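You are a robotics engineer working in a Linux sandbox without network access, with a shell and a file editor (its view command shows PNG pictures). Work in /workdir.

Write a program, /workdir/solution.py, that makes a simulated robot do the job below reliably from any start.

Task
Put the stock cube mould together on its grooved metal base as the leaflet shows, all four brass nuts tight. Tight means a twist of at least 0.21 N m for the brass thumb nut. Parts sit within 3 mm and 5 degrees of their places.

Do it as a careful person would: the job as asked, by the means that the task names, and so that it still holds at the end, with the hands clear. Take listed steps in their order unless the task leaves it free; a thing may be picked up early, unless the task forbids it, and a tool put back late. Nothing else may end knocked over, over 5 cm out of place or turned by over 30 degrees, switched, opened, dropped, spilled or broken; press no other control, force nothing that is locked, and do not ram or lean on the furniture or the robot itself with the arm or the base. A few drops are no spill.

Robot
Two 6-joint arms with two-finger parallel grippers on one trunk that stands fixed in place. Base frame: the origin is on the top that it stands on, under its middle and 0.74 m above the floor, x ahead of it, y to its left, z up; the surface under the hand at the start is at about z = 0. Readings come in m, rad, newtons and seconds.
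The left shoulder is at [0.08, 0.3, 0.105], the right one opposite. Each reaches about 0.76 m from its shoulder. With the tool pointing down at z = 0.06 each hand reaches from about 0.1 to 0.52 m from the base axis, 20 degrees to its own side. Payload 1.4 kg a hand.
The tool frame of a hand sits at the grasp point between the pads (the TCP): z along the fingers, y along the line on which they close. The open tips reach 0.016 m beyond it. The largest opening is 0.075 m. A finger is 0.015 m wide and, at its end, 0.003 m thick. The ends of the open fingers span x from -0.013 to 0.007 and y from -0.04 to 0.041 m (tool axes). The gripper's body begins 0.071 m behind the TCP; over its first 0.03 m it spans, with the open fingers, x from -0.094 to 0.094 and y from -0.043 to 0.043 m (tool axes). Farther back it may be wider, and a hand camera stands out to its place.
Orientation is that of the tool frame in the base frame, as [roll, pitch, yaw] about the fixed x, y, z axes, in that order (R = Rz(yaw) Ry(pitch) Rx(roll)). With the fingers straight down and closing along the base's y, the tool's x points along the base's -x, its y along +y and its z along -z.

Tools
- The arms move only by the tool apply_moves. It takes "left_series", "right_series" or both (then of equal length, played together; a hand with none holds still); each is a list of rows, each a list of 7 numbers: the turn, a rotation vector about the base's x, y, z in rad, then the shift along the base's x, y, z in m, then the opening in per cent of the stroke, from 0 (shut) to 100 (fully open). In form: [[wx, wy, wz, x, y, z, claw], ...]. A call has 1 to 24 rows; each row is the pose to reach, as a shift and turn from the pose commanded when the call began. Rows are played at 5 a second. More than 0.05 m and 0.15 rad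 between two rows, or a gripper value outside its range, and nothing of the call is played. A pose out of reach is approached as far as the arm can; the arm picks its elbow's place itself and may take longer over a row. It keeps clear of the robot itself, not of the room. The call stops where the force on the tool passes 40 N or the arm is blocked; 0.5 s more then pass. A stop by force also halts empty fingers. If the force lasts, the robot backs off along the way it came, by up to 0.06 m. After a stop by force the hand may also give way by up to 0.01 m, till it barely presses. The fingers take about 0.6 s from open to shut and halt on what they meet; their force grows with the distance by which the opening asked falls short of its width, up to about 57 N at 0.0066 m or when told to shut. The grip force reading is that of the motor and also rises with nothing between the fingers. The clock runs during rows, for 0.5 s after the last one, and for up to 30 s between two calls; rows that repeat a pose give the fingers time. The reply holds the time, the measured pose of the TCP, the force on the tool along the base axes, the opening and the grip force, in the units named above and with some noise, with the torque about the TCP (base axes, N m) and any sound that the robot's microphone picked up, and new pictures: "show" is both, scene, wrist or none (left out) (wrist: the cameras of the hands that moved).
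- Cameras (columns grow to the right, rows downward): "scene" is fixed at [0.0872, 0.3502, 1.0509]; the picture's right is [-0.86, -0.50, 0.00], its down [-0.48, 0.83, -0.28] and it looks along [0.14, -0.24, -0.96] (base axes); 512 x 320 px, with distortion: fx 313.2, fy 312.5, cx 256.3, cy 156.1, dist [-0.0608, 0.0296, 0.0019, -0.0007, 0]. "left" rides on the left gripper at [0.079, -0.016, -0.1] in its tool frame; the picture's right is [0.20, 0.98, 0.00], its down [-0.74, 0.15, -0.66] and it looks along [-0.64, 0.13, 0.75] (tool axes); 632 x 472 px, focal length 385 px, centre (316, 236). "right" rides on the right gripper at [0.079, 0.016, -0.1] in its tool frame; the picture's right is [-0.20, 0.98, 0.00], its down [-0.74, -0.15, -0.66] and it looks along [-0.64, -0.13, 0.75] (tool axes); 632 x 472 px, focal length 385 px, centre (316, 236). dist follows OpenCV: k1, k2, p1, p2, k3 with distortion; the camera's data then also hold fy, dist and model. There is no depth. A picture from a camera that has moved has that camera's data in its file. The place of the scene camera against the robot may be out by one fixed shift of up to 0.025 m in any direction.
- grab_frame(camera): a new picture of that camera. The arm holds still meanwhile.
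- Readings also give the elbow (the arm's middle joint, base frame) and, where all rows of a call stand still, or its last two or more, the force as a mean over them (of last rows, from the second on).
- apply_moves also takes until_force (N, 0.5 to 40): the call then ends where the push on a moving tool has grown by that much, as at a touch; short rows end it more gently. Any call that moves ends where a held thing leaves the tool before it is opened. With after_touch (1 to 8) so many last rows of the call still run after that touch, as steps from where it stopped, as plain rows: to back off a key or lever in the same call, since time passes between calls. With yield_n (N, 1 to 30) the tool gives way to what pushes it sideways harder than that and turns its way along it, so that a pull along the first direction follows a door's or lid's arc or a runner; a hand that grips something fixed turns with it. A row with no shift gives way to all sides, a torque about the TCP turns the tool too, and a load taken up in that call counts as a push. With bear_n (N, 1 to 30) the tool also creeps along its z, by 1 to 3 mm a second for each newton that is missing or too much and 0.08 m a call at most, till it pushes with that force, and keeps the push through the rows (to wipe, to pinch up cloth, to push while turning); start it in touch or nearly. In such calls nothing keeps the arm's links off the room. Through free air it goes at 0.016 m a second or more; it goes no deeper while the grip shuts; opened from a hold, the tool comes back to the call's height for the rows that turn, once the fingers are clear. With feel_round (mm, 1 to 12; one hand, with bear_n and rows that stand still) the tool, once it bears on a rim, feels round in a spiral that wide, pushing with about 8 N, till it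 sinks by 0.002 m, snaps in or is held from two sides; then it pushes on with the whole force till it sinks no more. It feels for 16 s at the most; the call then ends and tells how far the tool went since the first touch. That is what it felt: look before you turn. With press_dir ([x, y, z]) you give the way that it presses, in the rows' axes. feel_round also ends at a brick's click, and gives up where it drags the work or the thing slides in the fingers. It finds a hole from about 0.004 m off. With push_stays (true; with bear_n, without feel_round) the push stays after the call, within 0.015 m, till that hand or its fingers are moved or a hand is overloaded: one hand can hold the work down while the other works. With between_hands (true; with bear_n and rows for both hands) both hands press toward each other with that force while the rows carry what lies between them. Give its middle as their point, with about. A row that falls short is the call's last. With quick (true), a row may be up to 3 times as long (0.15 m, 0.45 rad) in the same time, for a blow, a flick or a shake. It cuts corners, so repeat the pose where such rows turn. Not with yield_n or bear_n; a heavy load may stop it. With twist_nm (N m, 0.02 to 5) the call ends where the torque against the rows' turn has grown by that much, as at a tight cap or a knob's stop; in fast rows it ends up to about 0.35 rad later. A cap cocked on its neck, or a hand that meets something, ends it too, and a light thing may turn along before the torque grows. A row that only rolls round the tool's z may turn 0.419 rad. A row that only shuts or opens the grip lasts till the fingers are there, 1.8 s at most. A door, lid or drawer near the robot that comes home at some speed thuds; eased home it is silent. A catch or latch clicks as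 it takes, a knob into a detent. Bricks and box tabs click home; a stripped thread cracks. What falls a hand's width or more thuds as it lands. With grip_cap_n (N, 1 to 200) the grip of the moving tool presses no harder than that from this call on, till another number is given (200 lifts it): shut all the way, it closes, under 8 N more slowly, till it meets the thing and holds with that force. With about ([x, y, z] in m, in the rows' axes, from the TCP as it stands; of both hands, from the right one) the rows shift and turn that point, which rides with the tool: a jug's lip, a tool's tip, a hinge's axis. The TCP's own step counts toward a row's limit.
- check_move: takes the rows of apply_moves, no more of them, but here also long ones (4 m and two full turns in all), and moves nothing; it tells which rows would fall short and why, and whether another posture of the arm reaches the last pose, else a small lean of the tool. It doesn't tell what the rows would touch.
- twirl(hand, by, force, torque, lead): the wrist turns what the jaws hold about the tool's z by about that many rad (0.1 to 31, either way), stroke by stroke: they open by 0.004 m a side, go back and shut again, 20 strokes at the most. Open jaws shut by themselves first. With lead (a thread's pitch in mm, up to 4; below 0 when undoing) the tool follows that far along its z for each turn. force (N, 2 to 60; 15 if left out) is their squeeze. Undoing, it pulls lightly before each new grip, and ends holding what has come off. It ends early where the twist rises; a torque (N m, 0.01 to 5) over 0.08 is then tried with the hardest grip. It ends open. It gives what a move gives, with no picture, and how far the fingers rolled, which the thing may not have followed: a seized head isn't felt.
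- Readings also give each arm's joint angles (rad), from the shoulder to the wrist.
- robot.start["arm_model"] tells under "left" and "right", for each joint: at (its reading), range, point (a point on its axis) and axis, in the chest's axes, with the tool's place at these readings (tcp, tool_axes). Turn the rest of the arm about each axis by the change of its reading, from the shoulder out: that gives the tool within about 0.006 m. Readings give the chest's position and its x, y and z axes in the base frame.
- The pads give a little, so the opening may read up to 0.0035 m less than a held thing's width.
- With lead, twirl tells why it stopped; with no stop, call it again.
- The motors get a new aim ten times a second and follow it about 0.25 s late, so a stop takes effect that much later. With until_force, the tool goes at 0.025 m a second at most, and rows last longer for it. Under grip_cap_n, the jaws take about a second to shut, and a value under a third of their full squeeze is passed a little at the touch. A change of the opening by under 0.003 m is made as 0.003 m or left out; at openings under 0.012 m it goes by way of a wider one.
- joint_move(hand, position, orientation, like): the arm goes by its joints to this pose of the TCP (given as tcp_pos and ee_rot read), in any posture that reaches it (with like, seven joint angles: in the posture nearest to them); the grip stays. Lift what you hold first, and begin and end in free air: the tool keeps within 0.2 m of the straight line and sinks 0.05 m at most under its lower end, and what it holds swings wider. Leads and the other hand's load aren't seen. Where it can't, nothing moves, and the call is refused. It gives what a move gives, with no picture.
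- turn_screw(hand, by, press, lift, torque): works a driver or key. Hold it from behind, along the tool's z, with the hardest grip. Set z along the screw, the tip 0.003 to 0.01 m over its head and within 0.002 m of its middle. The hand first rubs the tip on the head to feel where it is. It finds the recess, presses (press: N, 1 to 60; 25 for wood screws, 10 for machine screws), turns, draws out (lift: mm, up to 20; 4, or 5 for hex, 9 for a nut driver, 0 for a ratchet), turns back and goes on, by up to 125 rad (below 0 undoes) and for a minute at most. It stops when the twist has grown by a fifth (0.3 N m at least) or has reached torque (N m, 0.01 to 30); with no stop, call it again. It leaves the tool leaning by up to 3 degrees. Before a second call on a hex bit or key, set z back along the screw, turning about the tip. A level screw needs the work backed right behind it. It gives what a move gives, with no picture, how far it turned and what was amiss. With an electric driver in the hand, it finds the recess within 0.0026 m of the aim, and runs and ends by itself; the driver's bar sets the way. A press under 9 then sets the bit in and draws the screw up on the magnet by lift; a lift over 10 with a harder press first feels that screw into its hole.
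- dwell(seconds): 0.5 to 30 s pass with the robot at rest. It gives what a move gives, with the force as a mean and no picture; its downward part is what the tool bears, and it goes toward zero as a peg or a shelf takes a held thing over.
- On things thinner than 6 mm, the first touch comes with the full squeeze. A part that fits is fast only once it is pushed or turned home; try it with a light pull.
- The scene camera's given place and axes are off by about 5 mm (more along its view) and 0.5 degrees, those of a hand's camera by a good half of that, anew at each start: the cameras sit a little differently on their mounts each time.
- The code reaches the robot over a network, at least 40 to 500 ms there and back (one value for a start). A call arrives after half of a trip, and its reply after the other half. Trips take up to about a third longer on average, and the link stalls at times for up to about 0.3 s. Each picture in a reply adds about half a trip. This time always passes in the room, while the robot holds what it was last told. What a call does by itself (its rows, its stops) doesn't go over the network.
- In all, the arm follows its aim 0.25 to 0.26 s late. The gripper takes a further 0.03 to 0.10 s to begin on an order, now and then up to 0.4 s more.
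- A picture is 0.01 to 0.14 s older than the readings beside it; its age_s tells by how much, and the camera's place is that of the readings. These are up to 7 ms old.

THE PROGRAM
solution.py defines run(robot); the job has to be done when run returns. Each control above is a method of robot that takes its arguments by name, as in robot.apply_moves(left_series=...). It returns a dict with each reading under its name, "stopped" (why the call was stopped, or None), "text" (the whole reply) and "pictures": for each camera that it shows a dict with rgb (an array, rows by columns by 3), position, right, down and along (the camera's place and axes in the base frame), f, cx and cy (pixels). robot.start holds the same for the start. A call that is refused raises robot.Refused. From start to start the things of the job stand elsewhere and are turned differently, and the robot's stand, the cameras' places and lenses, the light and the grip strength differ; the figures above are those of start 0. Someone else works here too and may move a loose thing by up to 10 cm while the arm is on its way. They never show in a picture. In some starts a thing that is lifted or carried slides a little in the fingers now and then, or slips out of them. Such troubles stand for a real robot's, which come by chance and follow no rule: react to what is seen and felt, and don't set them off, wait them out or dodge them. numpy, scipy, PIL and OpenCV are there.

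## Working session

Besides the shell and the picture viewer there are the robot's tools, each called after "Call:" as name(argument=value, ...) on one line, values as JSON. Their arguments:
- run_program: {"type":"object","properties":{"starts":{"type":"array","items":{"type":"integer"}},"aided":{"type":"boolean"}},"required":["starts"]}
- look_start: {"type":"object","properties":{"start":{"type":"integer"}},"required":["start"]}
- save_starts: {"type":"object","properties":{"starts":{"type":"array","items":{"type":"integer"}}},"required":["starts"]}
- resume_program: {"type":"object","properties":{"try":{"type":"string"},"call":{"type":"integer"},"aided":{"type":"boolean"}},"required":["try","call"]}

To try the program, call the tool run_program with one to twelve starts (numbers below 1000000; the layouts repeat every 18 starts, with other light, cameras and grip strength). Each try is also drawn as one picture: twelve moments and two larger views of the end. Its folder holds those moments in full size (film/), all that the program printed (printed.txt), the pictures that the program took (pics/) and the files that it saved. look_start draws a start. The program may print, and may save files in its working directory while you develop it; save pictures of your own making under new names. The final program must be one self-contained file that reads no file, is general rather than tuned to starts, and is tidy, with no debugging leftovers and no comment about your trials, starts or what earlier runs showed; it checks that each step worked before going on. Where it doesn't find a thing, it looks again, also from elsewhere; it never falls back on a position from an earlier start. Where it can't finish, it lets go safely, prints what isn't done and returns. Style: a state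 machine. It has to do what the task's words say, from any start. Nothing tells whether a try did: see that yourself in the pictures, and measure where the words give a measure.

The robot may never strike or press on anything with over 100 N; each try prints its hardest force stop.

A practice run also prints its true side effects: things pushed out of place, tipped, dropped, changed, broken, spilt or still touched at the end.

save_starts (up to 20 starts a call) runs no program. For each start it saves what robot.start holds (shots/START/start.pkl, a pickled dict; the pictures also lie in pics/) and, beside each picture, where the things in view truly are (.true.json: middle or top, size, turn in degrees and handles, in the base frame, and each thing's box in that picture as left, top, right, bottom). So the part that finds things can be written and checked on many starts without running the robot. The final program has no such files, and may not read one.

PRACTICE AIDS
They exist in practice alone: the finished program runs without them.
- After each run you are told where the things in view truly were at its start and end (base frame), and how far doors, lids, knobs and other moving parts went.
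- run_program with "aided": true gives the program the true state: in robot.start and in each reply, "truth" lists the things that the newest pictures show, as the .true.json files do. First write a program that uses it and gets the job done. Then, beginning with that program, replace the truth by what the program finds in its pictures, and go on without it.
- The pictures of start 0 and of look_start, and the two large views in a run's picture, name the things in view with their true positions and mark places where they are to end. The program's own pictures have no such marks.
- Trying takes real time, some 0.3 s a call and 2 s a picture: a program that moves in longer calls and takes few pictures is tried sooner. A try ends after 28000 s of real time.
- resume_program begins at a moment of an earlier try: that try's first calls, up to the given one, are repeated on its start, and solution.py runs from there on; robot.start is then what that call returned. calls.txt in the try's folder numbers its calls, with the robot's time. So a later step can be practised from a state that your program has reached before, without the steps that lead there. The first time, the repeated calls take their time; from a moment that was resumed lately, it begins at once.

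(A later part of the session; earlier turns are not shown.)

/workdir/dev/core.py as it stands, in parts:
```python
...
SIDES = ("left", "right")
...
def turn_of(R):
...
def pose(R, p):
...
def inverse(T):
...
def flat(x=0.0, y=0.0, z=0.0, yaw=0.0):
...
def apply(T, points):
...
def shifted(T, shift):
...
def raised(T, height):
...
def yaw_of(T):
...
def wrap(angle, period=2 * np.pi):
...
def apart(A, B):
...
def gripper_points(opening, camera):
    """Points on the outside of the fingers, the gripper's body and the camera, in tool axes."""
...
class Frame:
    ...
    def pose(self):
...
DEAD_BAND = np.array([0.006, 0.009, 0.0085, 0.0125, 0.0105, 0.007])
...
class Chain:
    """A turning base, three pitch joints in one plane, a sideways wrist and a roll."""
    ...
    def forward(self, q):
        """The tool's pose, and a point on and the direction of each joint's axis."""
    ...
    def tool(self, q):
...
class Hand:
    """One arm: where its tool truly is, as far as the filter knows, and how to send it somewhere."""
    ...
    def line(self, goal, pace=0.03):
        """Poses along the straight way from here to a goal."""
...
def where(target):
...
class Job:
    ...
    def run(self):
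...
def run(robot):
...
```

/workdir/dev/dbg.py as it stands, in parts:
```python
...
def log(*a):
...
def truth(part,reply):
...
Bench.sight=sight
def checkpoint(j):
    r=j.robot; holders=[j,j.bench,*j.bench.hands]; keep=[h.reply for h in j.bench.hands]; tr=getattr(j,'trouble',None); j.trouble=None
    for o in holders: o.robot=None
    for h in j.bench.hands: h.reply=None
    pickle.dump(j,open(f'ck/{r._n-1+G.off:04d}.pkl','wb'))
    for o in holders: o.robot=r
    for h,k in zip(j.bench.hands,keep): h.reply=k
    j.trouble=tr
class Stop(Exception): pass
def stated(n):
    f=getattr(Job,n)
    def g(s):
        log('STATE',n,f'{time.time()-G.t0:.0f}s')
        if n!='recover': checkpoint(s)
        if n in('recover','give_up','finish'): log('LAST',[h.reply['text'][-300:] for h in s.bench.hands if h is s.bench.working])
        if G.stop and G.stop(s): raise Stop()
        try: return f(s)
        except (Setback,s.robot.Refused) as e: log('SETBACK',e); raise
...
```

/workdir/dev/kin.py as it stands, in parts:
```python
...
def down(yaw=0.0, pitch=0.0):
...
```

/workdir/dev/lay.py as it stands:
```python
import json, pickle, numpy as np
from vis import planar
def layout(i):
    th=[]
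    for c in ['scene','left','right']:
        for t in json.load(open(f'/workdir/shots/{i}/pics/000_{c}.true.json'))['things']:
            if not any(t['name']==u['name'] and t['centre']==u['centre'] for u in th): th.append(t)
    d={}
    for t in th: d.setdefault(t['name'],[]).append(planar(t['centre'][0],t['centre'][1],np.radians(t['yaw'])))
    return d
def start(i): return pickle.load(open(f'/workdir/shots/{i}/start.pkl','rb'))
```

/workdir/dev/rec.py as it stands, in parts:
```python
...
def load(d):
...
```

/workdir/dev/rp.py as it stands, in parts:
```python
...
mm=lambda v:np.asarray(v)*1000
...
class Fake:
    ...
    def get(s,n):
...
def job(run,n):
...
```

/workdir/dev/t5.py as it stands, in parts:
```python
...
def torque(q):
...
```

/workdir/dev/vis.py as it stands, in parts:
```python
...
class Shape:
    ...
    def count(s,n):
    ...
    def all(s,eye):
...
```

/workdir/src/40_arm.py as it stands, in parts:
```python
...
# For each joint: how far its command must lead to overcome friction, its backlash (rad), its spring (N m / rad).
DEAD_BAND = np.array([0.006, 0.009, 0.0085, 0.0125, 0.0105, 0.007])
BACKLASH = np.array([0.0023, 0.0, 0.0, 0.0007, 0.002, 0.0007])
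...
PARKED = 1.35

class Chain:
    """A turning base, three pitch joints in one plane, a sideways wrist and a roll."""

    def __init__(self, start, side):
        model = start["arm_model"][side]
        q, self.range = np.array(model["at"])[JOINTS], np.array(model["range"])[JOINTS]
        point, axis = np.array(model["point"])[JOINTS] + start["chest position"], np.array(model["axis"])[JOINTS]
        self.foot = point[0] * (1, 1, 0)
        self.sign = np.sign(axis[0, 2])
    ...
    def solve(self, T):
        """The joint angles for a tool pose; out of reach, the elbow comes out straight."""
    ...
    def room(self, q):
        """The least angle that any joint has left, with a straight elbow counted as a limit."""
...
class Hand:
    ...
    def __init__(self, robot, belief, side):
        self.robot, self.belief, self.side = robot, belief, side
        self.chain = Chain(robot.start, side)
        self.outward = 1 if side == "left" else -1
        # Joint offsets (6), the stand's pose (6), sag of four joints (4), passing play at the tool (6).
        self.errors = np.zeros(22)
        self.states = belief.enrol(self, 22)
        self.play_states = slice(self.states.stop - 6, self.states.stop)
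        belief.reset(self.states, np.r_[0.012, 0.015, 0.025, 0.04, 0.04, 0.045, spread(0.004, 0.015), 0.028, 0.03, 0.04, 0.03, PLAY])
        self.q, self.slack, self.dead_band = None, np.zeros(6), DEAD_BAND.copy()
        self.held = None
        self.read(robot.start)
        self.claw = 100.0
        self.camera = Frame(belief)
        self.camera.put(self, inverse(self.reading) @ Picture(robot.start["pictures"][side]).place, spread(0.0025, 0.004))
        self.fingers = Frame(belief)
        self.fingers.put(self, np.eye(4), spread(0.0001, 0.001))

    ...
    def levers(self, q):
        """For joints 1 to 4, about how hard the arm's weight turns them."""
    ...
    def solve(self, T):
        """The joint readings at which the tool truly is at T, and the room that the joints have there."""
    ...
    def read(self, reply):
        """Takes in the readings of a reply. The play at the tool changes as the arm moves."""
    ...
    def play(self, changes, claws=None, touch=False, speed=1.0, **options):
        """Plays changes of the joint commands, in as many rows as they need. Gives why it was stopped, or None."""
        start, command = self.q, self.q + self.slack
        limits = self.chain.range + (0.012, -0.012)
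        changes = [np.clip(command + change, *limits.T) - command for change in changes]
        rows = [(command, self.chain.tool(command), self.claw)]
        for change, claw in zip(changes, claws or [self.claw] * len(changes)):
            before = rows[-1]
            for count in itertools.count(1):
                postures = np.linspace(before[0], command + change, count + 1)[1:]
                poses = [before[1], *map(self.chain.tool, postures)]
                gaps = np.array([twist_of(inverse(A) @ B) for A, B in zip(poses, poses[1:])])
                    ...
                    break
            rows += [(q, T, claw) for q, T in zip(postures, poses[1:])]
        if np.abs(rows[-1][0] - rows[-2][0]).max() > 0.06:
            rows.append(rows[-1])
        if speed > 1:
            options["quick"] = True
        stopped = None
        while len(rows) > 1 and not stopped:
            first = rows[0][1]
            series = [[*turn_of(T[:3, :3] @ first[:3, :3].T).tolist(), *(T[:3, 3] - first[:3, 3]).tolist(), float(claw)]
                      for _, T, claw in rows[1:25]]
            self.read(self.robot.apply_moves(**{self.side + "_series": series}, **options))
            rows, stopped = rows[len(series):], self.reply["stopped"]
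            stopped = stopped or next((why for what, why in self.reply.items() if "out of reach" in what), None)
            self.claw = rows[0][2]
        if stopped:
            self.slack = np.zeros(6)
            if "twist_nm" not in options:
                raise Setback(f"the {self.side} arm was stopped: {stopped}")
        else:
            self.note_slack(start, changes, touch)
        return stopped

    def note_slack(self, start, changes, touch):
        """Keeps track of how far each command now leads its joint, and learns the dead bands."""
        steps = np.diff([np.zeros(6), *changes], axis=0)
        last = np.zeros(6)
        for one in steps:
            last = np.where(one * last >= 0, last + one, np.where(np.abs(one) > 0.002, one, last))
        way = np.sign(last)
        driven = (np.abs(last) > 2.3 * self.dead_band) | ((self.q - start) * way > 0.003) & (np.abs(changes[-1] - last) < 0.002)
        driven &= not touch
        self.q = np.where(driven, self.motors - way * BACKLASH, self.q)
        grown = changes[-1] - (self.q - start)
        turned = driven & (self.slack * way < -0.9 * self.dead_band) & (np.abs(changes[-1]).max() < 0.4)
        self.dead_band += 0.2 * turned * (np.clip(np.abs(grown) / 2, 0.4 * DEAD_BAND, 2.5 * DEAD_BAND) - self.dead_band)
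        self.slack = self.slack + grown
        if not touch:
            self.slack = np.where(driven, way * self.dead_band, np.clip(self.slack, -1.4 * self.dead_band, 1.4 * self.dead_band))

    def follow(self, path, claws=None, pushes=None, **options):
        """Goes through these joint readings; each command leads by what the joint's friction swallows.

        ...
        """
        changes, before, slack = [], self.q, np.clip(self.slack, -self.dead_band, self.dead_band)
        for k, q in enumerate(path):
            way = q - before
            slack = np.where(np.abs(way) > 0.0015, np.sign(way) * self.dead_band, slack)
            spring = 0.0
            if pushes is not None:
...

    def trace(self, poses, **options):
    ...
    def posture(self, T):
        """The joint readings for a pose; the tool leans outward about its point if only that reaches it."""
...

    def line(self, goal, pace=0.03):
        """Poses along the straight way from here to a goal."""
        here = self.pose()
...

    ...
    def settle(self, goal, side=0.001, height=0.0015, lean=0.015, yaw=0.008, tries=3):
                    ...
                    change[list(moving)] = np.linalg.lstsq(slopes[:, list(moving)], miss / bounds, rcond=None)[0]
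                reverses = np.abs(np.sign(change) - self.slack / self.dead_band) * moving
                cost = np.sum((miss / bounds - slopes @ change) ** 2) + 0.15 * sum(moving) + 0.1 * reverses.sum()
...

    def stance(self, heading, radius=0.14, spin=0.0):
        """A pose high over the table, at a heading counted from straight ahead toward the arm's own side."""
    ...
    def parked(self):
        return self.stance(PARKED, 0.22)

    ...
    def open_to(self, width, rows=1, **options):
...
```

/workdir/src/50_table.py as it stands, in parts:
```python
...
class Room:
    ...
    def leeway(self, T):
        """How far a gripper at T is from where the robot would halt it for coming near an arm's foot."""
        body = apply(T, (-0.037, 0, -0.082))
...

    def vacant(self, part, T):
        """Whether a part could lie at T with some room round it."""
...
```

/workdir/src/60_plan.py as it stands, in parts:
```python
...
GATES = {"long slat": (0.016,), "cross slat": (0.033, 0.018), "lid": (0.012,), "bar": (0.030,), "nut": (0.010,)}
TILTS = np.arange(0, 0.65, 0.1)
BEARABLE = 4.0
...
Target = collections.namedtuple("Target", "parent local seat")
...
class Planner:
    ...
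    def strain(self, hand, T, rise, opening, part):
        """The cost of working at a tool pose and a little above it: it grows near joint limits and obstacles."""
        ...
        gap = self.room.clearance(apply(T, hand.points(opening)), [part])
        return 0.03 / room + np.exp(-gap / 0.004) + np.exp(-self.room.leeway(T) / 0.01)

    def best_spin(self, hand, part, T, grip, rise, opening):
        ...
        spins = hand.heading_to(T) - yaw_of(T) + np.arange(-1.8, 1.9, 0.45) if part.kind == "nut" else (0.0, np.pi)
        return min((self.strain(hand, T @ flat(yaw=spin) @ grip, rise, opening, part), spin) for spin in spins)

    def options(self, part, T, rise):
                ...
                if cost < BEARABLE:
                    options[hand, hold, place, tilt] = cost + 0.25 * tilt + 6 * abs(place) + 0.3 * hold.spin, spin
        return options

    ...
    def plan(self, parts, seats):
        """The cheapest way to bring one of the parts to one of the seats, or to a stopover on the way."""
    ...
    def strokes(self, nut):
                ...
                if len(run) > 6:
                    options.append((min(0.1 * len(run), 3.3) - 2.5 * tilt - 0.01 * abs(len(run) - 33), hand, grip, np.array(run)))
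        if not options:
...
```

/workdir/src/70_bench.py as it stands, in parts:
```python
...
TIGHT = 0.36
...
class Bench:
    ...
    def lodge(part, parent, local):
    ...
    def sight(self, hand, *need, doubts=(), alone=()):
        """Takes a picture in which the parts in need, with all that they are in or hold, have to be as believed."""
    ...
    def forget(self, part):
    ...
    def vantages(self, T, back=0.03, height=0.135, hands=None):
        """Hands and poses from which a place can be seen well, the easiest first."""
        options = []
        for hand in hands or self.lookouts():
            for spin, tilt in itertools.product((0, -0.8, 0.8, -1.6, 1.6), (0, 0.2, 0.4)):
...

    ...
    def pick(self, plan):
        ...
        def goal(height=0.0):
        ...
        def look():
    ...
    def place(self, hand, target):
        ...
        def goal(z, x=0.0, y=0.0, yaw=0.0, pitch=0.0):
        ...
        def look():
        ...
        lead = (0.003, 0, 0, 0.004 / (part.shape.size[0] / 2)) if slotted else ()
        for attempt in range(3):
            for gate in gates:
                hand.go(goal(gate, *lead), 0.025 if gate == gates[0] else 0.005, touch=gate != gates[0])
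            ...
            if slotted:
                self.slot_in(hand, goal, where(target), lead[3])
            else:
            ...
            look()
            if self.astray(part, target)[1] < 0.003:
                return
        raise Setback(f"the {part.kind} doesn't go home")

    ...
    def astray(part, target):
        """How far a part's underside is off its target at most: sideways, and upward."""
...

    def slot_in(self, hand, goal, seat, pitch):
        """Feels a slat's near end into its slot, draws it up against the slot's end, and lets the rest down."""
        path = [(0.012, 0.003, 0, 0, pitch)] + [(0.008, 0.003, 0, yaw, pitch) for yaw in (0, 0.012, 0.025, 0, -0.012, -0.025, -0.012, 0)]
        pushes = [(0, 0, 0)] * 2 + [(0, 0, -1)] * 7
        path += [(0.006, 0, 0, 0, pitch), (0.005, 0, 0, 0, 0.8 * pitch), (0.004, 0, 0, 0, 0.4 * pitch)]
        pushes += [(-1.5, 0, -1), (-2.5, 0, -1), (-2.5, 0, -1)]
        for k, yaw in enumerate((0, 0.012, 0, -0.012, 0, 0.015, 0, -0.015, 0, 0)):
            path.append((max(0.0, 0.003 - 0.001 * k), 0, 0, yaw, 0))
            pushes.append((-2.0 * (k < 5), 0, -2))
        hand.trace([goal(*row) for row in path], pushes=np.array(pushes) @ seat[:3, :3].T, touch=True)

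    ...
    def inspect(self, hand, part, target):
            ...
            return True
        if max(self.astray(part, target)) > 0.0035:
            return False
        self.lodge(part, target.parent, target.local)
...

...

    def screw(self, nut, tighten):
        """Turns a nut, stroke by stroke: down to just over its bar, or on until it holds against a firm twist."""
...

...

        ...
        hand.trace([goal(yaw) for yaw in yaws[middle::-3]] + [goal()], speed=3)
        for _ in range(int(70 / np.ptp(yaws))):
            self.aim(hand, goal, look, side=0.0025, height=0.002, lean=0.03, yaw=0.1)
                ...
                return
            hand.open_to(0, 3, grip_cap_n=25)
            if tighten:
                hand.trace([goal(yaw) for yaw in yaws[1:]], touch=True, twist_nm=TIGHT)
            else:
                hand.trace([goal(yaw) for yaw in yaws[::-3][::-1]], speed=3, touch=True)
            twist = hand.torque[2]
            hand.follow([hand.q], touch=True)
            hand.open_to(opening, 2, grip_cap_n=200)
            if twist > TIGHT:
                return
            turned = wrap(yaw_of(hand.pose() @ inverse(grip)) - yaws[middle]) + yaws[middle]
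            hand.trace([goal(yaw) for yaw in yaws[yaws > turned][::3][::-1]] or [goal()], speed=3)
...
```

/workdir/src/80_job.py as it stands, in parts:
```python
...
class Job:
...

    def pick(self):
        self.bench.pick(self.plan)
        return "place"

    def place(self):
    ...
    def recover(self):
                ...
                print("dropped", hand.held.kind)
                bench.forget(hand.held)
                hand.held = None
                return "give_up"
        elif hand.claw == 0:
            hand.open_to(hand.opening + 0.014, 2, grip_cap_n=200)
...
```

```bash
cd /workdir/dev && python3 - <<'E'
from rp import *
import glob
print(mm(DEAD_BAND))
for r in ('019_start5','019_start0','019_start4'):
    fs=sorted(glob.glob(f'../runs/{r}/ck/*.pkl'))
    for f in (fs[:16]+fs[16:70:8] if r[-1]=='5' else fs[:70:8]):
        j=pickle.load(open(f,'rb')); print(r,f[-8:-4],j.state,[mm(h.dead_band) for h in j.bench.hands])
E
```

```text
[ 6.   9.   8.5 12.5 10.5  7. ]
019_start5 0000 survey [array([ 6. ,  9. ,  8.5, 12.5, 10.5,  7. ]), array([ 6. ,  9. ,  8.5, 12.5, 10.5,  7. ])]
019_start5 0029 pick [array([ 6. ,  8.7,  8.5, 11.9, 10.5,  6.2]), array([ 6. ,  9. ,  8.5, 12.5, 10.5,  7. ])]
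019_start5 0039 place [array([ 5.7,  9.1,  8.5, 11.9, 10.5,  6.2]), array([ 6. ,  8.4,  8.5, 12.2, 10.5,  7. ])]
019_start5 0049 inspect [array([ 6.1,  9.4,  8.5, 11.5, 10.5,  6.3]), array([ 6. ,  8.4,  8.5, 12.2, 10.5,  7. ])]
019_start5 0050 pick [array([ 6.1,  9.4,  8.5, 11.5, 10.5,  6.3]), array([ 6. ,  8.4,  8.5, 12.2, 10.5,  7. ])]
019_start5 0060 place [array([ 6.3,  9.4,  8.8, 11.3, 10.6,  6.3]), array([ 6. ,  8.4,  8.5, 12.2, 10.5,  7. ])]
019_start5 0087 place [array([ 6.3, 13.7,  9.3, 18.6, 10.6,  6.3]), array([ 6. ,  8.4,  8.5, 12.2, 10.5,  7. ])]
019_start5 0114 place [array([ 5.8, 15.6,  8.5, 17.4, 10.8,  6.1]), array([ 6. ,  8.4,  8.5, 12.2, 10.5,  7. ])]
019_start5 0134 inspect [array([ 5.1, 14.4,  8.6, 12.9, 10.8,  6.2]), array([ 6. ,  8.4,  8.5, 12.2, 10.5,  7. ])]
019_start5 0135 pick [array([ 5.1, 14.4,  8.6, 12.9, 10.8,  6.2]), array([ 6. ,  8.4,  8.5, 12.2, 10.5,  7. ])]
019_start5 0145 place [array([ 5.1, 14.4,  8.6, 11.5, 11. ,  5.9]), array([ 6. ,  8.4,  8.5, 12.2, 10.5,  7. ])]
019_start5 0159 inspect [array([ 5.6, 13.1,  8.6, 10.7, 11. ,  6. ]), array([ 6. ,  8.4,  8.5, 12.2, 10.5,  7. ])]
019_start5 0160 pick [array([ 5.6, 13.1,  8.6, 10.7, 11. ,  6. ]), array([ 6. ,  8.4,  8.5, 12.2, 10.5,  7. ])]
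019_start5 0170 place [array([ 5.6, 13. ,  8.6, 10.7, 10.9,  5.8]), array([ 6. ,  8.4,  8.5, 12.2, 10.5,  7. ])]
019_start5 0180 inspect [array([ 5.6, 12.5,  8.6, 10.7, 10.9,  5.4]), array([ 6. ,  8.4,  8.5, 12.2, 10.5,  7. ])]
019_start5 0181 pick [array([ 5.6, 12.5,  8.6, 10.7, 10.9,  5.4]), array([ 6. ,  8.4,  8.5, 12.2, 10.5,  7. ])]
019_start5 0199 place [array([ 5.8, 12.2,  7.5,  9.5, 10.4,  5.4]), array([ 6. ,  8.4,  8.5, 12.2, 10.5,  7. ])]
019_start5 0258 pick [array([ 5.9, 10.3,  6.7,  9.5, 11. ,  5.6]), array([ 6. ,  8.4,  8.5, 12.2, 10.5,  7. ])]
019_start5 0345 inspect [array([ 4.7, 11.8,  8.4, 10. , 10.3,  5.7]), array([ 6. ,  8.4,  8.5, 12.2, 10.5,  7. ])]
019_start5 0442 inspect [array([ 4.9, 13.3, 10.8, 10.8,  9.5,  5.2]), array([ 6. ,  8.4,  8.5, 12.2, 10.5,  7. ])]
019_start5 0494 place [array([ 4.7, 12.4,  9.3,  9.6,  9.9,  5.1]), array([ 6. ,  8.4,  8.5, 12.2, 10.5,  7. ])]
019_start5 0552 pick [array([ 4.7, 11.3,  8.9,  8.8,  8.4,  5.4]), array([ 6. ,  8.4,  8.5, 12.2, 10.5,  7. ])]
019_start0 0000 survey [array([ 6. ,  9. ,  8.5, 12.5, 10.5,  7. ]), array([ 6. ,  9. ,  8.5, 12.5, 10.5,  7. ])]
019_start0 0087 place [array([ 5.9,  8. ,  8.9, 12. ,  9.8,  7. ]), array([ 6.8,  9. ,  8.5, 12.5, 11.2,  9. ])]
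019_start0 0160 pick [array([ 6. , 11. ,  8.2, 12.7,  9.4,  7.3]), array([ 6.8,  9. ,  8.5, 12.5, 11.2,  9. ])]
019_start0 0238 inspect [array([ 6.3, 14.3,  8.5, 12.2,  9.7,  6.7]), array([ 6.8,  9. ,  8.5, 12.5, 11.2,  9. ])]
019_start0 0292 place [array([ 5.9, 15.6,  7.3, 11.3,  9.6,  6.4]), array([ 6.8, 11.4,  9.2, 11.9, 11.1,  7.8])]
019_start0 0426 inspect [array([ 5.9, 14.5,  7.3, 11. ,  9.4,  6.4]), array([ 5.6, 13.7, 10.5, 10.3, 10.6,  7.5])]
019_start0 0471 pick [array([ 5.8, 13.5,  8.7, 12.4,  9.4,  6.4]), array([ 5.6, 13.7, 10.5, 10.3, 10.6,  7.5])]
019_start0 0600 screw [array([ 5.6, 13.8,  7.6, 11.2,  9.6,  6.7]), array([ 5.6, 13.7, 10.5, 10.3, 10.6,  7.5])]
019_start0 1450 tighten [array([ 5.9, 15. ,  6.8, 11.3,  8.7,  5.7]), array([ 5.6, 13.7, 10.5, 10.3, 10.6,  7.5])]
019_start4 0000 survey [array([ 6. ,  9. ,  8.5, 12.5, 10.5,  7. ]), array([ 6. ,  9. ,  8.5, 12.5, 10.5,  7. ])]
019_start4 0101 place [array([ 5.4,  9. ,  8.9, 12.1, 10.4,  6.9]), array([ 5.8, 11.4,  9. , 11.3,  9.4,  6.8])]
019_start4 0186 pick [array([ 6.5, 10. ,  7.2,  9.9, 10.9,  6.4]), array([ 6.3, 11.3,  9.5,  9.5,  9.5,  6.8])]
019_start4 0323 inspect [array([ 6.5, 12.3,  6.6,  9. ,  9.6,  5.8]), array([ 6.3, 11.3,  9.5,  9.5,  9.5,  6.8])]
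019_start4 0391 place [array([ 6.3, 13.8,  7.6,  9.6,  9. ,  6. ]), array([ 6.3, 12.3, 11.4, 10.7,  8.8,  6.5])]
019_start4 0455 pick [array([ 6.3, 13.8,  7.6,  9.6,  9. ,  6. ]), array([ 6.5, 14.7, 10.8, 10.8,  7.5,  6.6])]
019_start4 0527 inspect [array([ 6.3, 13.8,  7.6,  9.6,  9. ,  6. ]), array([ 5.7, 14.6, 10.5, 11.5,  7.6,  6.1])]
019_start4 0570 pick [array([ 6.3, 13.8,  7.6,  9.6,  9. ,  6. ]), array([ 4.2,  5.5, 10.2, 11.5,  7. ,  3.6])]
```

```bash
cd /workdir/dev && cat > db.py <<'E'
from rp import *
import sys
out=[]; ns=Hand.note_slack
def f(s,start,changes,touch):
    steps = np.diff([np.zeros(6), *changes], axis=0); last = np.zeros(6)
    for one in steps: last = np.where(one * last >= 0, last + one, np.where(np.abs(one) > 0.002, one, last))
    sl=s.slack.copy(); db=s.dead_band.copy(); ns(s,start,changes,touch)
    out.append(dict(n=j.robot.n,side=s.side,touch=touch,last=last,total=changes[-1],moved=s.q-start,sl=sl,db=db,db2=s.dead_band.copy(),q=s.q.copy(),state=j.state,held=bool(s.held),motors=s.motors.copy()))
Hand.note_slack=f
r=sys.argv[1]; j=job(r,0); j.robot.halt=int(sys.argv[2])
try: j.run()
except Halt: pass
pickle.dump(out,open(f'/tmp/db_{r}.pkl','wb'))
E
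export OMP_NUM_THREADS=1; time (python3 db.py 019_start4 527 & python3 db.py 019_start5 527; wait); python3 - <<'E'
import pickle,numpy as np
np.set_printoptions(precision=1,suppress=True,linewidth=200)
for r in '45':
    O=pickle.load(open(f'/tmp/db_019_start{r}.pkl','rb'))
    for side in ('left','right'):
        o=[x for x in O if x['side']==side]
        for k in range(6):
            a=[(p['touch'],1000*abs(x['total'][k]-x['moved'][k])/2) for p,x in zip(o,o[1:]) if x['db'][k]!=x['db2'][k]]
            s=''
            for t in (False,True):
                v=[g for tt,g in a if tt==t]; s+=f'  prevtouch={t} n={len(v)} {np.percentile(v,[10,50,90]) if v else ""}'
            print(r,side,k,s)
E
```

```text
place: the long slat doesn't go home
place: the long slat doesn't go home
place: the bar doesn't go home
place: the bar doesn't go home
4 left 0   prevtouch=False n=16 [4.3 6.2 7.6]  prevtouch=True n=0 
4 left 1   prevtouch=False n=8 [10.5 14.4 16.5]  prevtouch=True n=4 [ 9.9 11.6 14.8]
4 left 2   prevtouch=False n=11 [1.  2.5 7.5]  prevtouch=True n=7 [ 6.8  9.7 11.2]
4 left 3   prevtouch=False n=6 [4.3 7.1 9.9]  prevtouch=True n=4 [ 8.9 11.2 12.3]
4 left 4   prevtouch=False n=8 [ 6.6  9.5 11.7]  prevtouch=True n=0 
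4 left 5   prevtouch=False n=11 [4.9 5.6 7. ]  prevtouch=True n=0 
4 right 0   prevtouch=False n=5 [5.6 6.7 7.7]  prevtouch=True n=1 [2.1 2.1 2.1]
4 right 1   prevtouch=False n=10 [12.4 14.3 17.7]  prevtouch=True n=7 [10.8 13.4 15.5]
4 right 2   prevtouch=False n=11 [ 6.4 10.5 14.5]  prevtouch=True n=9 [ 6.3 10.1 14.8]
4 right 3   prevtouch=False n=11 [ 6.7  9.4 11.4]  prevtouch=True n=6 [11.  12.5 14.5]
4 right 4   prevtouch=False n=18 [ 5.2  8.2 10.2]  prevtouch=True n=0 
4 right 5   prevtouch=False n=7 [5.1 6.3 8.7]  prevtouch=True n=2 [3.7 4.5 5.4]
5 left 0   prevtouch=False n=28 [2.7 5.1 7.1]  prevtouch=True n=8 [4.  6.  7.2]
5 left 1   prevtouch=False n=34 [ 8.6 11.6 15.4]  prevtouch=True n=31 [ 8.4 12.4 19.4]
5 left 2   prevtouch=False n=17 [ 7.1  9.7 11.8]  prevtouch=True n=24 [ 4.8  9.6 16.2]
5 left 3   prevtouch=False n=21 [ 6.2  9.  12.1]  prevtouch=True n=26 [ 7.8 12.2 23.9]
5 left 4   prevtouch=False n=21 [ 6.  10.5 12.9]  prevtouch=True n=1 [9.9 9.9 9.9]
5 left 5   prevtouch=False n=20 [4.  5.9 6.7]  prevtouch=True n=4 [4.7 6.1 7.7]
5 right 0   prevtouch=False n=0   prevtouch=True n=0 
5 right 1   prevtouch=False n=1 [6.1 6.1 6.1]  prevtouch=True n=0 
5 right 2   prevtouch=False n=0   prevtouch=True n=0 
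5 right 3   prevtouch=False n=1 [10.8 10.8 10.8]  prevtouch=True n=0 
5 right 4   prevtouch=False n=1 [10.5 10.5 10.5]  prevtouch=True n=0 
5 right 5   prevtouch=False n=0   prevtouch=True n=0 
real	2m38.410s
user	4m42.924s
sys	0m1.033s
```

```bash
cd /workdir/dev && python3 - <<'E'
from rp import *
from lay import start
C={s:Chain(start(4),s) for s in SIDES}
im=np.full((900,1500,3),255,np.uint8); col=[(255,0,0),(0,160,0),(0,0,255),(0,0,0)]
i=0
for r in '45':
    O=pickle.load(open(f'/tmp/db_019_start{r}.pkl','rb'))
    for side in SIDES:
        o=[x for x in O if x['side']==side]
        for p,x in zip(o,o[1:]):
            T,pts,ax=C[side].forward(x['q']); rad=np.linalg.norm((pts[4]+T[:3,3])[:2]/2-C[side].foot[:2])
            for k in (1,2,3):
                if x['db'][k]!=x['db2'][k] and (np.abs(x['sl'])<1.45*x['db']).all():
                    g=1000*abs(x['total'][k]-x['moved'][k])/2
                    cv2.circle(im,(int((k-1)*500+rad*800),int(440-g*18)),3+int(min(6,abs(x['total'][k])*40)),col[i],-1 if x['last'][k]>0 else 1)
                    cv2.circle(im,(int((k-1)*500+250+np.clip(x['total'][k],-.24,.24)*1000),int(890-g*18)),4,col[i],-1)
        i+=1
for y in (0,5,10,15,20):
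    for b in (440,890): cv2.line(im,(0,b-y*18),(1500,b-y*18),(200,200,200))
for k in range(3):
    for x in (0,.2,.4): cv2.line(im,(int(k*500+x*800),0),(int(k*500+x*800),440),(0,0,0) if x==0 else (200,200,200))
    cv2.line(im,(k*500+250,450),(k*500+250,890),(200,200,200))
cv2.imwrite('/tmp/a.png',im)
E
```

```text
(no output)
```

View /tmp/a.png

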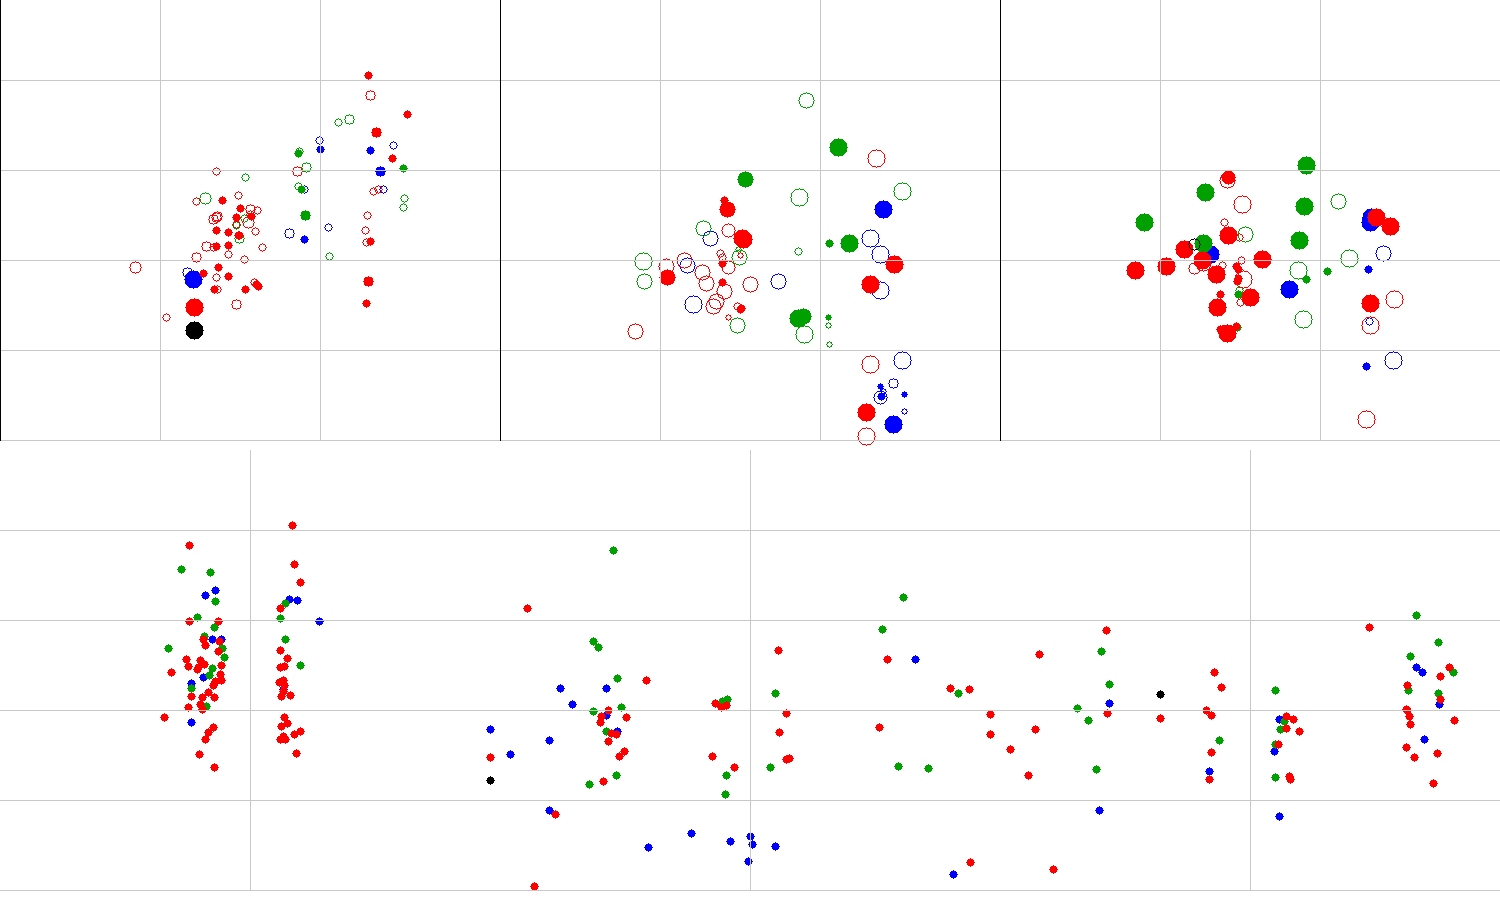

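```bash
cd /workdir/dev && cat > pr2.py <<'E'
from rp import *
import re
from lay import start
from scipy.optimize import minimize
P=pickle.load(open('../runs/018_start9/probe.pkl','rb')); st=start(9); C={s:Chain(st,s) for s in SIDES}
D=[]
for side,q,qo,t in P:
    T=C[side].tool(q); ok='every' in t; rs=set(re.findall(r'row (\d+):',t))
    if not ok and ('body' not in t or 'no clear posture' not in t): continue
    f=np.array([0.06,0.3*np.sign(T[1,3]),0])
    g=apply(T,gripper_points(0.045,(0.079,0,-0.1)))
    if np.linalg.norm(T[:2,3]-f[:2])<0.23 and np.linalg.norm(g[:,:2],axis=1).min()>0.075: D.append((shifted(T,-f),ok,side))
print(len(D),sum(not d[1] for d in D))
B=[]
for r in ('019_start4','019_start5'):
    for e in rec.load('/workdir/runs/'+r):
        if 'meet the robot' in e[3].get('text',''):
            s='left' if 'left_series' in e[2] else 'right'; d=e[3]
            T=pose(Rotation.from_euler('xyz',d[s+'_ee_rot']).as_matrix(),d[s+'_tcp_pos']); B.append((shifted(T,(-0.06,0.3,-0.003)),False,s))
D+=B[::3]+[(raised(b[0],0.02),True,b[2]) for b in B[::3]]
R=np.array([d[0][:3,:3] for d in D]); p=np.array([d[0][:3,3] for d in D]); y=np.array([1 if d[1] else -1 for d in D])
def pts(a): return np.einsum('nij,kj->nki',R,a)+p[:,None]
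def box(x,c,h): return np.linalg.norm(np.maximum(np.abs(x-c)-np.abs(h),0),axis=2)
def m1(v):
    a=np.linspace((v[0],0,v[1]),(v[2],0,v[3]),7); return box(pts(a),np.array([v[4],0,v[5]]),v[6:9]).min(1)-v[9]
G=gripper_points(0.045,(0.079,0,-0.1)); PG=pts(G)
def m2(v): return box(PG,np.array([v[4],0,v[5]]),v[6:9]).min(1)-v[9]
rng=np.random.default_rng(0)
for m in (m1,m2):
    res=[]
    for k in range(14 if m is m1 else 4):
        v=np.r_[rng.uniform(-.09,.09),rng.uniform(-.12,0),rng.uniform(-.09,.09),rng.uniform(-.12,0),0,0.02,rng.uniform(0,.08,3),0.08]
        o=minimize(lambda v:np.logaddexp(0,-y*m(v/100)/0.003).sum(),v*100,method='BFGS',options=dict(maxiter=80)); res.append((o.fun,o.x/100))
    for f,v in sorted(res,key=lambda r:r[0])[:3]: e=y*m(v); print(m.__name__,round(f,1),mm(v).round(),(e<0).sum(),mm(np.sort(e)[:4]))
E
OMP_NUM_THREADS=1 python3 pr2.py
```

```text
323 84
m1 60.7 [ -14.  -41.   29. -114.    2.   22.    1.   32.   44.  116.] 28 [-18.4 -13.1 -10.7  -9.6]
m1 60.7 [  29. -114.  -14.  -41.    2.   39.    1.   32.   26.  116.] 28 [-18.4 -13.2 -10.7  -9.6]
m1 60.7 [  30. -114.  -14.  -41.    1.   41.    1.   31.   23.  117.] 29 [-18.7 -13.3 -10.7  -9.6]
m2 58.1 [  39. -118.   46.  -58.   -7.  -14.   -0.   22.   34.   98.] 21 [-23.  -22.5 -11.3 -10.4]
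m2 58.1 [   7.  -67.   78. -115.   -7.    2.   -0.   22.   18.   98.] 21 [-23.  -22.5 -11.3 -10.4]
m2 58.1 [ 70. -21.  -4. -92.  -7.   9.  -0.  22.  11.  98.] 21 [-23.  -22.5 -11.3 -10.4]
```

```bash
cd /workdir && cat > dev/ed.py <<'E'
def sub(f,a,b,n=1):
    f='/workdir/'+f; s=open(f).read(); assert s.count(a)>=1,(f,a); assert n==0 or s.count(a)==n,(f,a,s.count(a)); open(f,'w').write(s.replace(a,b))
E
cd dev && python3 - <<'E'
from ed import sub
A='src/40_arm.py'; P='src/60_plan.py'; B='src/70_bench.py'; J='src/80_job.py'; T='src/50_table.py'
sub(A,'DEAD_BAND = np.array([0.006, 0.009, 0.0085, 0.0125, 0.0105, 0.007])','DEAD_BAND = np.array([0.006, 0.0115, 0.0095, 0.0105, 0.01, 0.0065])')
sub(A,'''        start, command = self.q, self.q + self.slack
''','''        start, command = self.q, self.q + self.slack
''')
sub(A,'''            if "twist_nm" not in options:
''','''            if "torque grew" not in stopped:
''')
sub(A,'''        way = np.sign(last)
        driven = (np.abs(last) > 2.3 * self.dead_band) | ((self.q - start) * way > 0.003) & (np.abs(changes[-1] - last) < 0.002)
        driven &= not touch
        self.q = np.where(driven, self.motors - way * BACKLASH, self.q)
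        grown = changes[-1] - (self.q - start)
        turned = driven & (self.slack * way < -0.9 * self.dead_band) & (np.abs(changes[-1]).max() < 0.4)
        self.dead_band += 0.2 * turned * (np.clip(np.abs(grown) / 2, 0.4 * DEAD_BAND, 2.5 * DEAD_BAND) - self.dead_band)
        self.slack = self.slack + grown
        if not touch:
            self.slack = np.where(driven, way * self.dead_band, np.clip(self.slack, -1.4 * self.dead_band, 1.4 * self.dead_band))
''','''        way, band, steady = np.sign(last), self.dead_band(self.q), np.abs(changes[-1] - last) < 0.002
        driven = ((np.abs(last) > 2.3 * band) | steady & ((self.q - start) * way > 0.003)) & (not touch)
        self.q = np.where(driven, self.motors - way * BACKLASH, self.q)
        grown = changes[-1] - (self.q - start)
        if np.abs(changes[-1]).max() < 0.4 and (np.abs(self.slack) < 1.5 * band).all():
            turned = driven & steady & (self.slack * way < -0.85 * band)
            self.friction += 0.15 * turned * (np.clip(self.friction * np.abs(grown) / band / 2, 0.4, 2.2) - self.friction)
        self.slack = self.slack + grown
        if not touch:
            self.slack = np.where(driven, way * band, np.clip(self.slack, -1.4 * band, 1.4 * band))

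    def dead_band(self, q):
        """How far each command has to lead before its joint moves; the shoulder sticks more at long reach."""
        return DEAD_BAND * self.friction * (1, 1 + 1.8 * self.levers(q)[0], 1, 1, 1, 1)
''')
sub(A,'''        changes, before, slack = [], self.q, np.clip(self.slack, -self.dead_band, self.dead_band)
''','''        changes, before, band = [], self.q, self.dead_band(path[-1])
        slack = np.clip(self.slack, -band, band)
''')
sub(A,'np.sign(way) * self.dead_band, slack)','np.sign(way) * band, slack)')
sub(A,'self.q, self.slack, self.dead_band = None, np.zeros(6), DEAD_BAND.copy()','self.q, self.slack, self.friction = None, np.zeros(6), np.ones(6)')
sub(A,'''            options = []
            for moving''','''            options, leads = [], self.slack / self.dead_band(self.q)
            for moving''')
sub(A,'np.sign(change) - self.slack / self.dead_band)','np.sign(change) - leads)')
sub(A,'return self.stance(PARKED, 0.22)','return raised(self.stance(PARKED, 0.22), 0.06)')
sub(A,'''            first = rows[0][1]
            series = [[*turn_of(T[:3, :3] @ first[:3, :3].T).tolist(), *(T[:3, 3] - first[:3, 3]).tolist(), float(claw)]
                      for _, T, claw in rows[1:25]]
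''','''            series = [row_between(rows[0][1], T, claw) for _, T, claw in rows[1:25]]
''')
sub(A,'''class Chain:''','''def row_between(A, B, claw):
    return [*turn_of(B[:3, :3] @ A[:3, :3].T).tolist(), *(B[:3, 3] - A[:3, 3]).tolist(), float(claw)]


class Chain:''')
sub(A,'''    def line(self, goal, pace=0.03):''','''    def barred(self, T):
        """Whether the robot would halt this arm for its own body's sake on the way down to a pose."""
        postures = [*np.linspace(self.q, self.solve(raised(T, 0.1))[0], 6)[1:], self.solve(T)[0]]
        here = self.chain.tool(self.q + self.slack)
        series = [row_between(here, self.chain.tool(q), 60.0) for q in postures]
        return f"row {len(series)}: the arm would meet the robot's body" in self.robot.check_move(**{self.side + "_series": series})["text"]

    def line(self, goal, pace=0.03):''')
sub(P,'TILTS = np.arange(0, 0.65, 0.1)','TILTS = np.r_[0:0.65:0.1, -0.2, -0.4]')
sub(P,'''        return min((self.strain(hand, T @ flat(yaw=spin) @ grip, rise, opening, part), spin) for spin in spins)
''','''        for cost, spin in sorted((self.strain(hand, T @ flat(yaw=spin) @ grip, rise, opening, part), spin) for spin in spins):
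            tool = T @ flat(yaw=spin) @ grip
            if cost > BEARABLE or self.room.leeway(tool) > 0.035 or not hand.barred(self.room.toward_foot(tool, 0.006)):
                return cost, spin
        return np.inf, 0.0
''')
sub(P,'+ np.exp(-self.room.leeway(T) / 0.01)','+ 0.5 * np.exp(-self.room.leeway(T) / 0.02)')
sub(P,'cost + 0.25 * tilt + 6','cost + max(0.25 * tilt, -tilt) + 6')
sub(P,'- 2.5 * tilt - 0.01','- 2.5 * abs(tilt) - 0.01')
sub(T,'''        """How far a gripper at T is from where the robot would halt it for coming near an arm's foot."""''','''        """About how far a gripper at T is from where the robot would halt it for coming near an arm's foot."""''')
sub(T,'''    def vacant(self''','''    def toward_foot(self, T, distance):
        way = min((np.r_[foot - T[:2, 3], -0.1] for foot in self.feet), key=np.linalg.norm)
        return shifted(T, distance * way / np.linalg.norm(way))

    def vacant(self''')
# placing
sub(P,'''TILTS =''','''# How high over its seat a part may seem to be and still be home: about half of what it stands out when caught.
HOME = {"long slat": 0.0035, "cross slat": 0.0035, "lid": 0.0035, "bar": 0.007, "nut": 0.003}
TILTS =''')
sub(B,'''        for attempt in range(3):
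            for gate in gates:''','''        drift = 0.0
        for attempt in range(4):
            for gate in gates:''')
sub(B,'''self.slot_in(hand, goal, where(target), lead[3])''','''self.slot_in(hand, goal, where(target), lead[3], drift)''')
sub(B,'''            if self.astray(part, target)[1] < 0.003:
                return
''','''            if self.astray(part, target)[1] < HOME[part.kind]:
                return
            drift = np.clip(drift + 0.7 * (inverse(where(target)) @ part.pose())[1, 3], -0.003, 0.003)
''')
sub(B,'''    def slot_in(self, hand, goal, seat, pitch):
        """Feels a slat's near end into its slot, draws it up against the slot's end, and lets the rest down."""
        path = [(0.012, 0.003, 0, 0, pitch)] + [(0.008, 0.003, 0, yaw, pitch) for yaw in (0, 0.012, 0.025, 0, -0.012, -0.025, -0.012, 0)]
        pushes = [(0, 0, 0)] * 2 + [(0, 0, -1)] * 7
        path += [(0.006, 0, 0, 0, pitch), (0.005, 0, 0, 0, 0.8 * pitch), (0.004, 0, 0, 0, 0.4 * pitch)]
''','''    def slot_in(self, hand, goal, seat, pitch, drift):
        """Feels a slat's near end into its slot, draws it up against the slot's end, and lets the rest down."""
        path = [(0.012, 0.003, 0, pitch)] + [(0.008, 0.003, yaw, pitch) for yaw in (0, 0.012, 0.025, 0, -0.012, -0.025, -0.012, 0)]
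        pushes = [(0, 0, 0)] * 2 + [(0, 0, -1)] * 7
        path += [(0.006, 0, 0, pitch), (0.005, 0, 0, 0.8 * pitch), (0.004, 0, 0, 0.4 * pitch)]
''')
sub(B,'path.append((max(0.0, 0.003 - 0.001 * k), 0, 0, yaw, 0))','path.append((max(0.0, 0.003 - 0.001 * k), 0, yaw, 0))')
sub(B,'''        hand.trace([goal(*row) for row in path], pushes=np.array(pushes) @ seat[:3, :3].T, touch=True)''','''        poses = [goal(z, x, -drift, yaw, slope) for z, x, yaw, slope in path]
        hand.trace(poses, pushes=np.array(pushes) @ seat[:3, :3].T, touch=True)''')
sub(B,'''        if max(self.astray(part, target)) > 0.0035:
''','''        sideways, upward = self.astray(part, target)
        if sideways > 0.004 or upward > HOME[part.kind]:
''')
# tightening
sub(B,'''            hand.open_to(0, 3, grip_cap_n=25)
            if tighten:
                hand.trace([goal(yaw) for yaw in yaws[1:]], touch=True, twist_nm=TIGHT)
            else:
                hand.trace([goal(yaw) for yaw in yaws[::-3][::-1]], speed=3, touch=True)
            twist = hand.torque[2]
            hand.follow([hand.q], touch=True)
            hand.open_to(opening, 2, grip_cap_n=200)
            if twist > TIGHT:
                return
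''','''            hand.open_to(0, 3, grip_cap_n=200 if tighten else 25)
            if tighten:
                held = hand.trace([goal(yaw) for yaw in yaws[1:23]], touch=True, twist_nm=TIGHT)
            else:
                held = hand.trace([goal(yaw) for yaw in yaws[::-3][::-1]], speed=3, touch=True)
            if held:
                self.prove(hand, nut, grip)
            hand.follow([hand.q], touch=True)
            hand.open_to(opening, 2, grip_cap_n=200)
            if held:
                return
''')
sub(B,'for _ in range(int(70 / np.ptp(yaws))):','for _ in range(int((24 if tighten else 70) / np.ptp(yaws))):')
sub(B,'''    def screw(self, nut, tighten):''','''    def prove(self, hand, nut, grip):
        pass

    def screw(self, nut, tighten):''')
sub(J,'''    def pick(self):
''','''    def pick(self):
        part = self.plan.part
        self.origin = Target(part.parent, part.local if part.seat is None else part.seat, False)
''')
sub(J,'''                bench.forget(hand.held)
                hand.held = None
                return "give_up"
''','''                part, hand.held = hand.held, None
                near = apart(part.pose(), where(self.origin)) < 0.01
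                bench.forget(part)
                if part.kind.endswith("slat"):
                    if not near:
                        return "give_up"
                    bench.lodge(part, self.origin.parent, self.origin.local)
                    if not bench.sight(hand, part, alone=[part]):
                        return "give_up"
                self.trouble = None
''')
E
python3 - <<'E'
s=open('/workdir/dev/dbg.py').read()
s=s.replace('''def checkpoint(j):''','''def prove(s,hand,nut,grip):
    y0=yaw_of(hand.pose()@inverse(grip)); c=nut.pose()[:3,3]; q=hand.q; last=len(G.job.tight)==3
    for k in range(1,(16 if last else 3)+1):
        y=y0-0.03*k-(0.04*max(0,k-6))
        q2=hand.posture(flat(*c,y)@grip); hand.play([q2-q]*3,touch=True); q=q2
        log('  PROVE',k,round(1000*(y0-y)),round(1000*wrap(y0-yaw_of(hand.pose()@inverse(grip)))),'F',hand.force,'T',mm(hand.torque))
        if k%3==0 or k==1: hand.look(); log('     after T',mm(hand.torque),truth(nut,hand.reply))
        if hand.chain.room(q2)<0.12: break
Bench.prove=prove
def checkpoint(j):''')
s=s.replace("        if G.stop and G.stop(s): raise Stop()","        if G.stop and G.stop(s) or time.time()-G.t0>LIMIT: raise Stop()").replace("class Stop(Exception): pass","class Stop(Exception): pass\nLIMIT=4500")
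open('/workdir/dev/dbg.py','w').write(s)
E
cd /workdir; dev/mk.sh "False"; cd dev; python3 -c "
import dbg
from rp import *
j=job('019_start4',0); j.robot.halt=0
h=j.bench.hands[0]; print(h.dead_band(h.q)*1000, h.solve(h.parked())[1])"; grep -n "dead_band" *.py | grep -v "^core\|^db.py" | head
```

```text
[ 6.  12.3  9.5 10.5 10.   6.5] -0.12374671485483835
```

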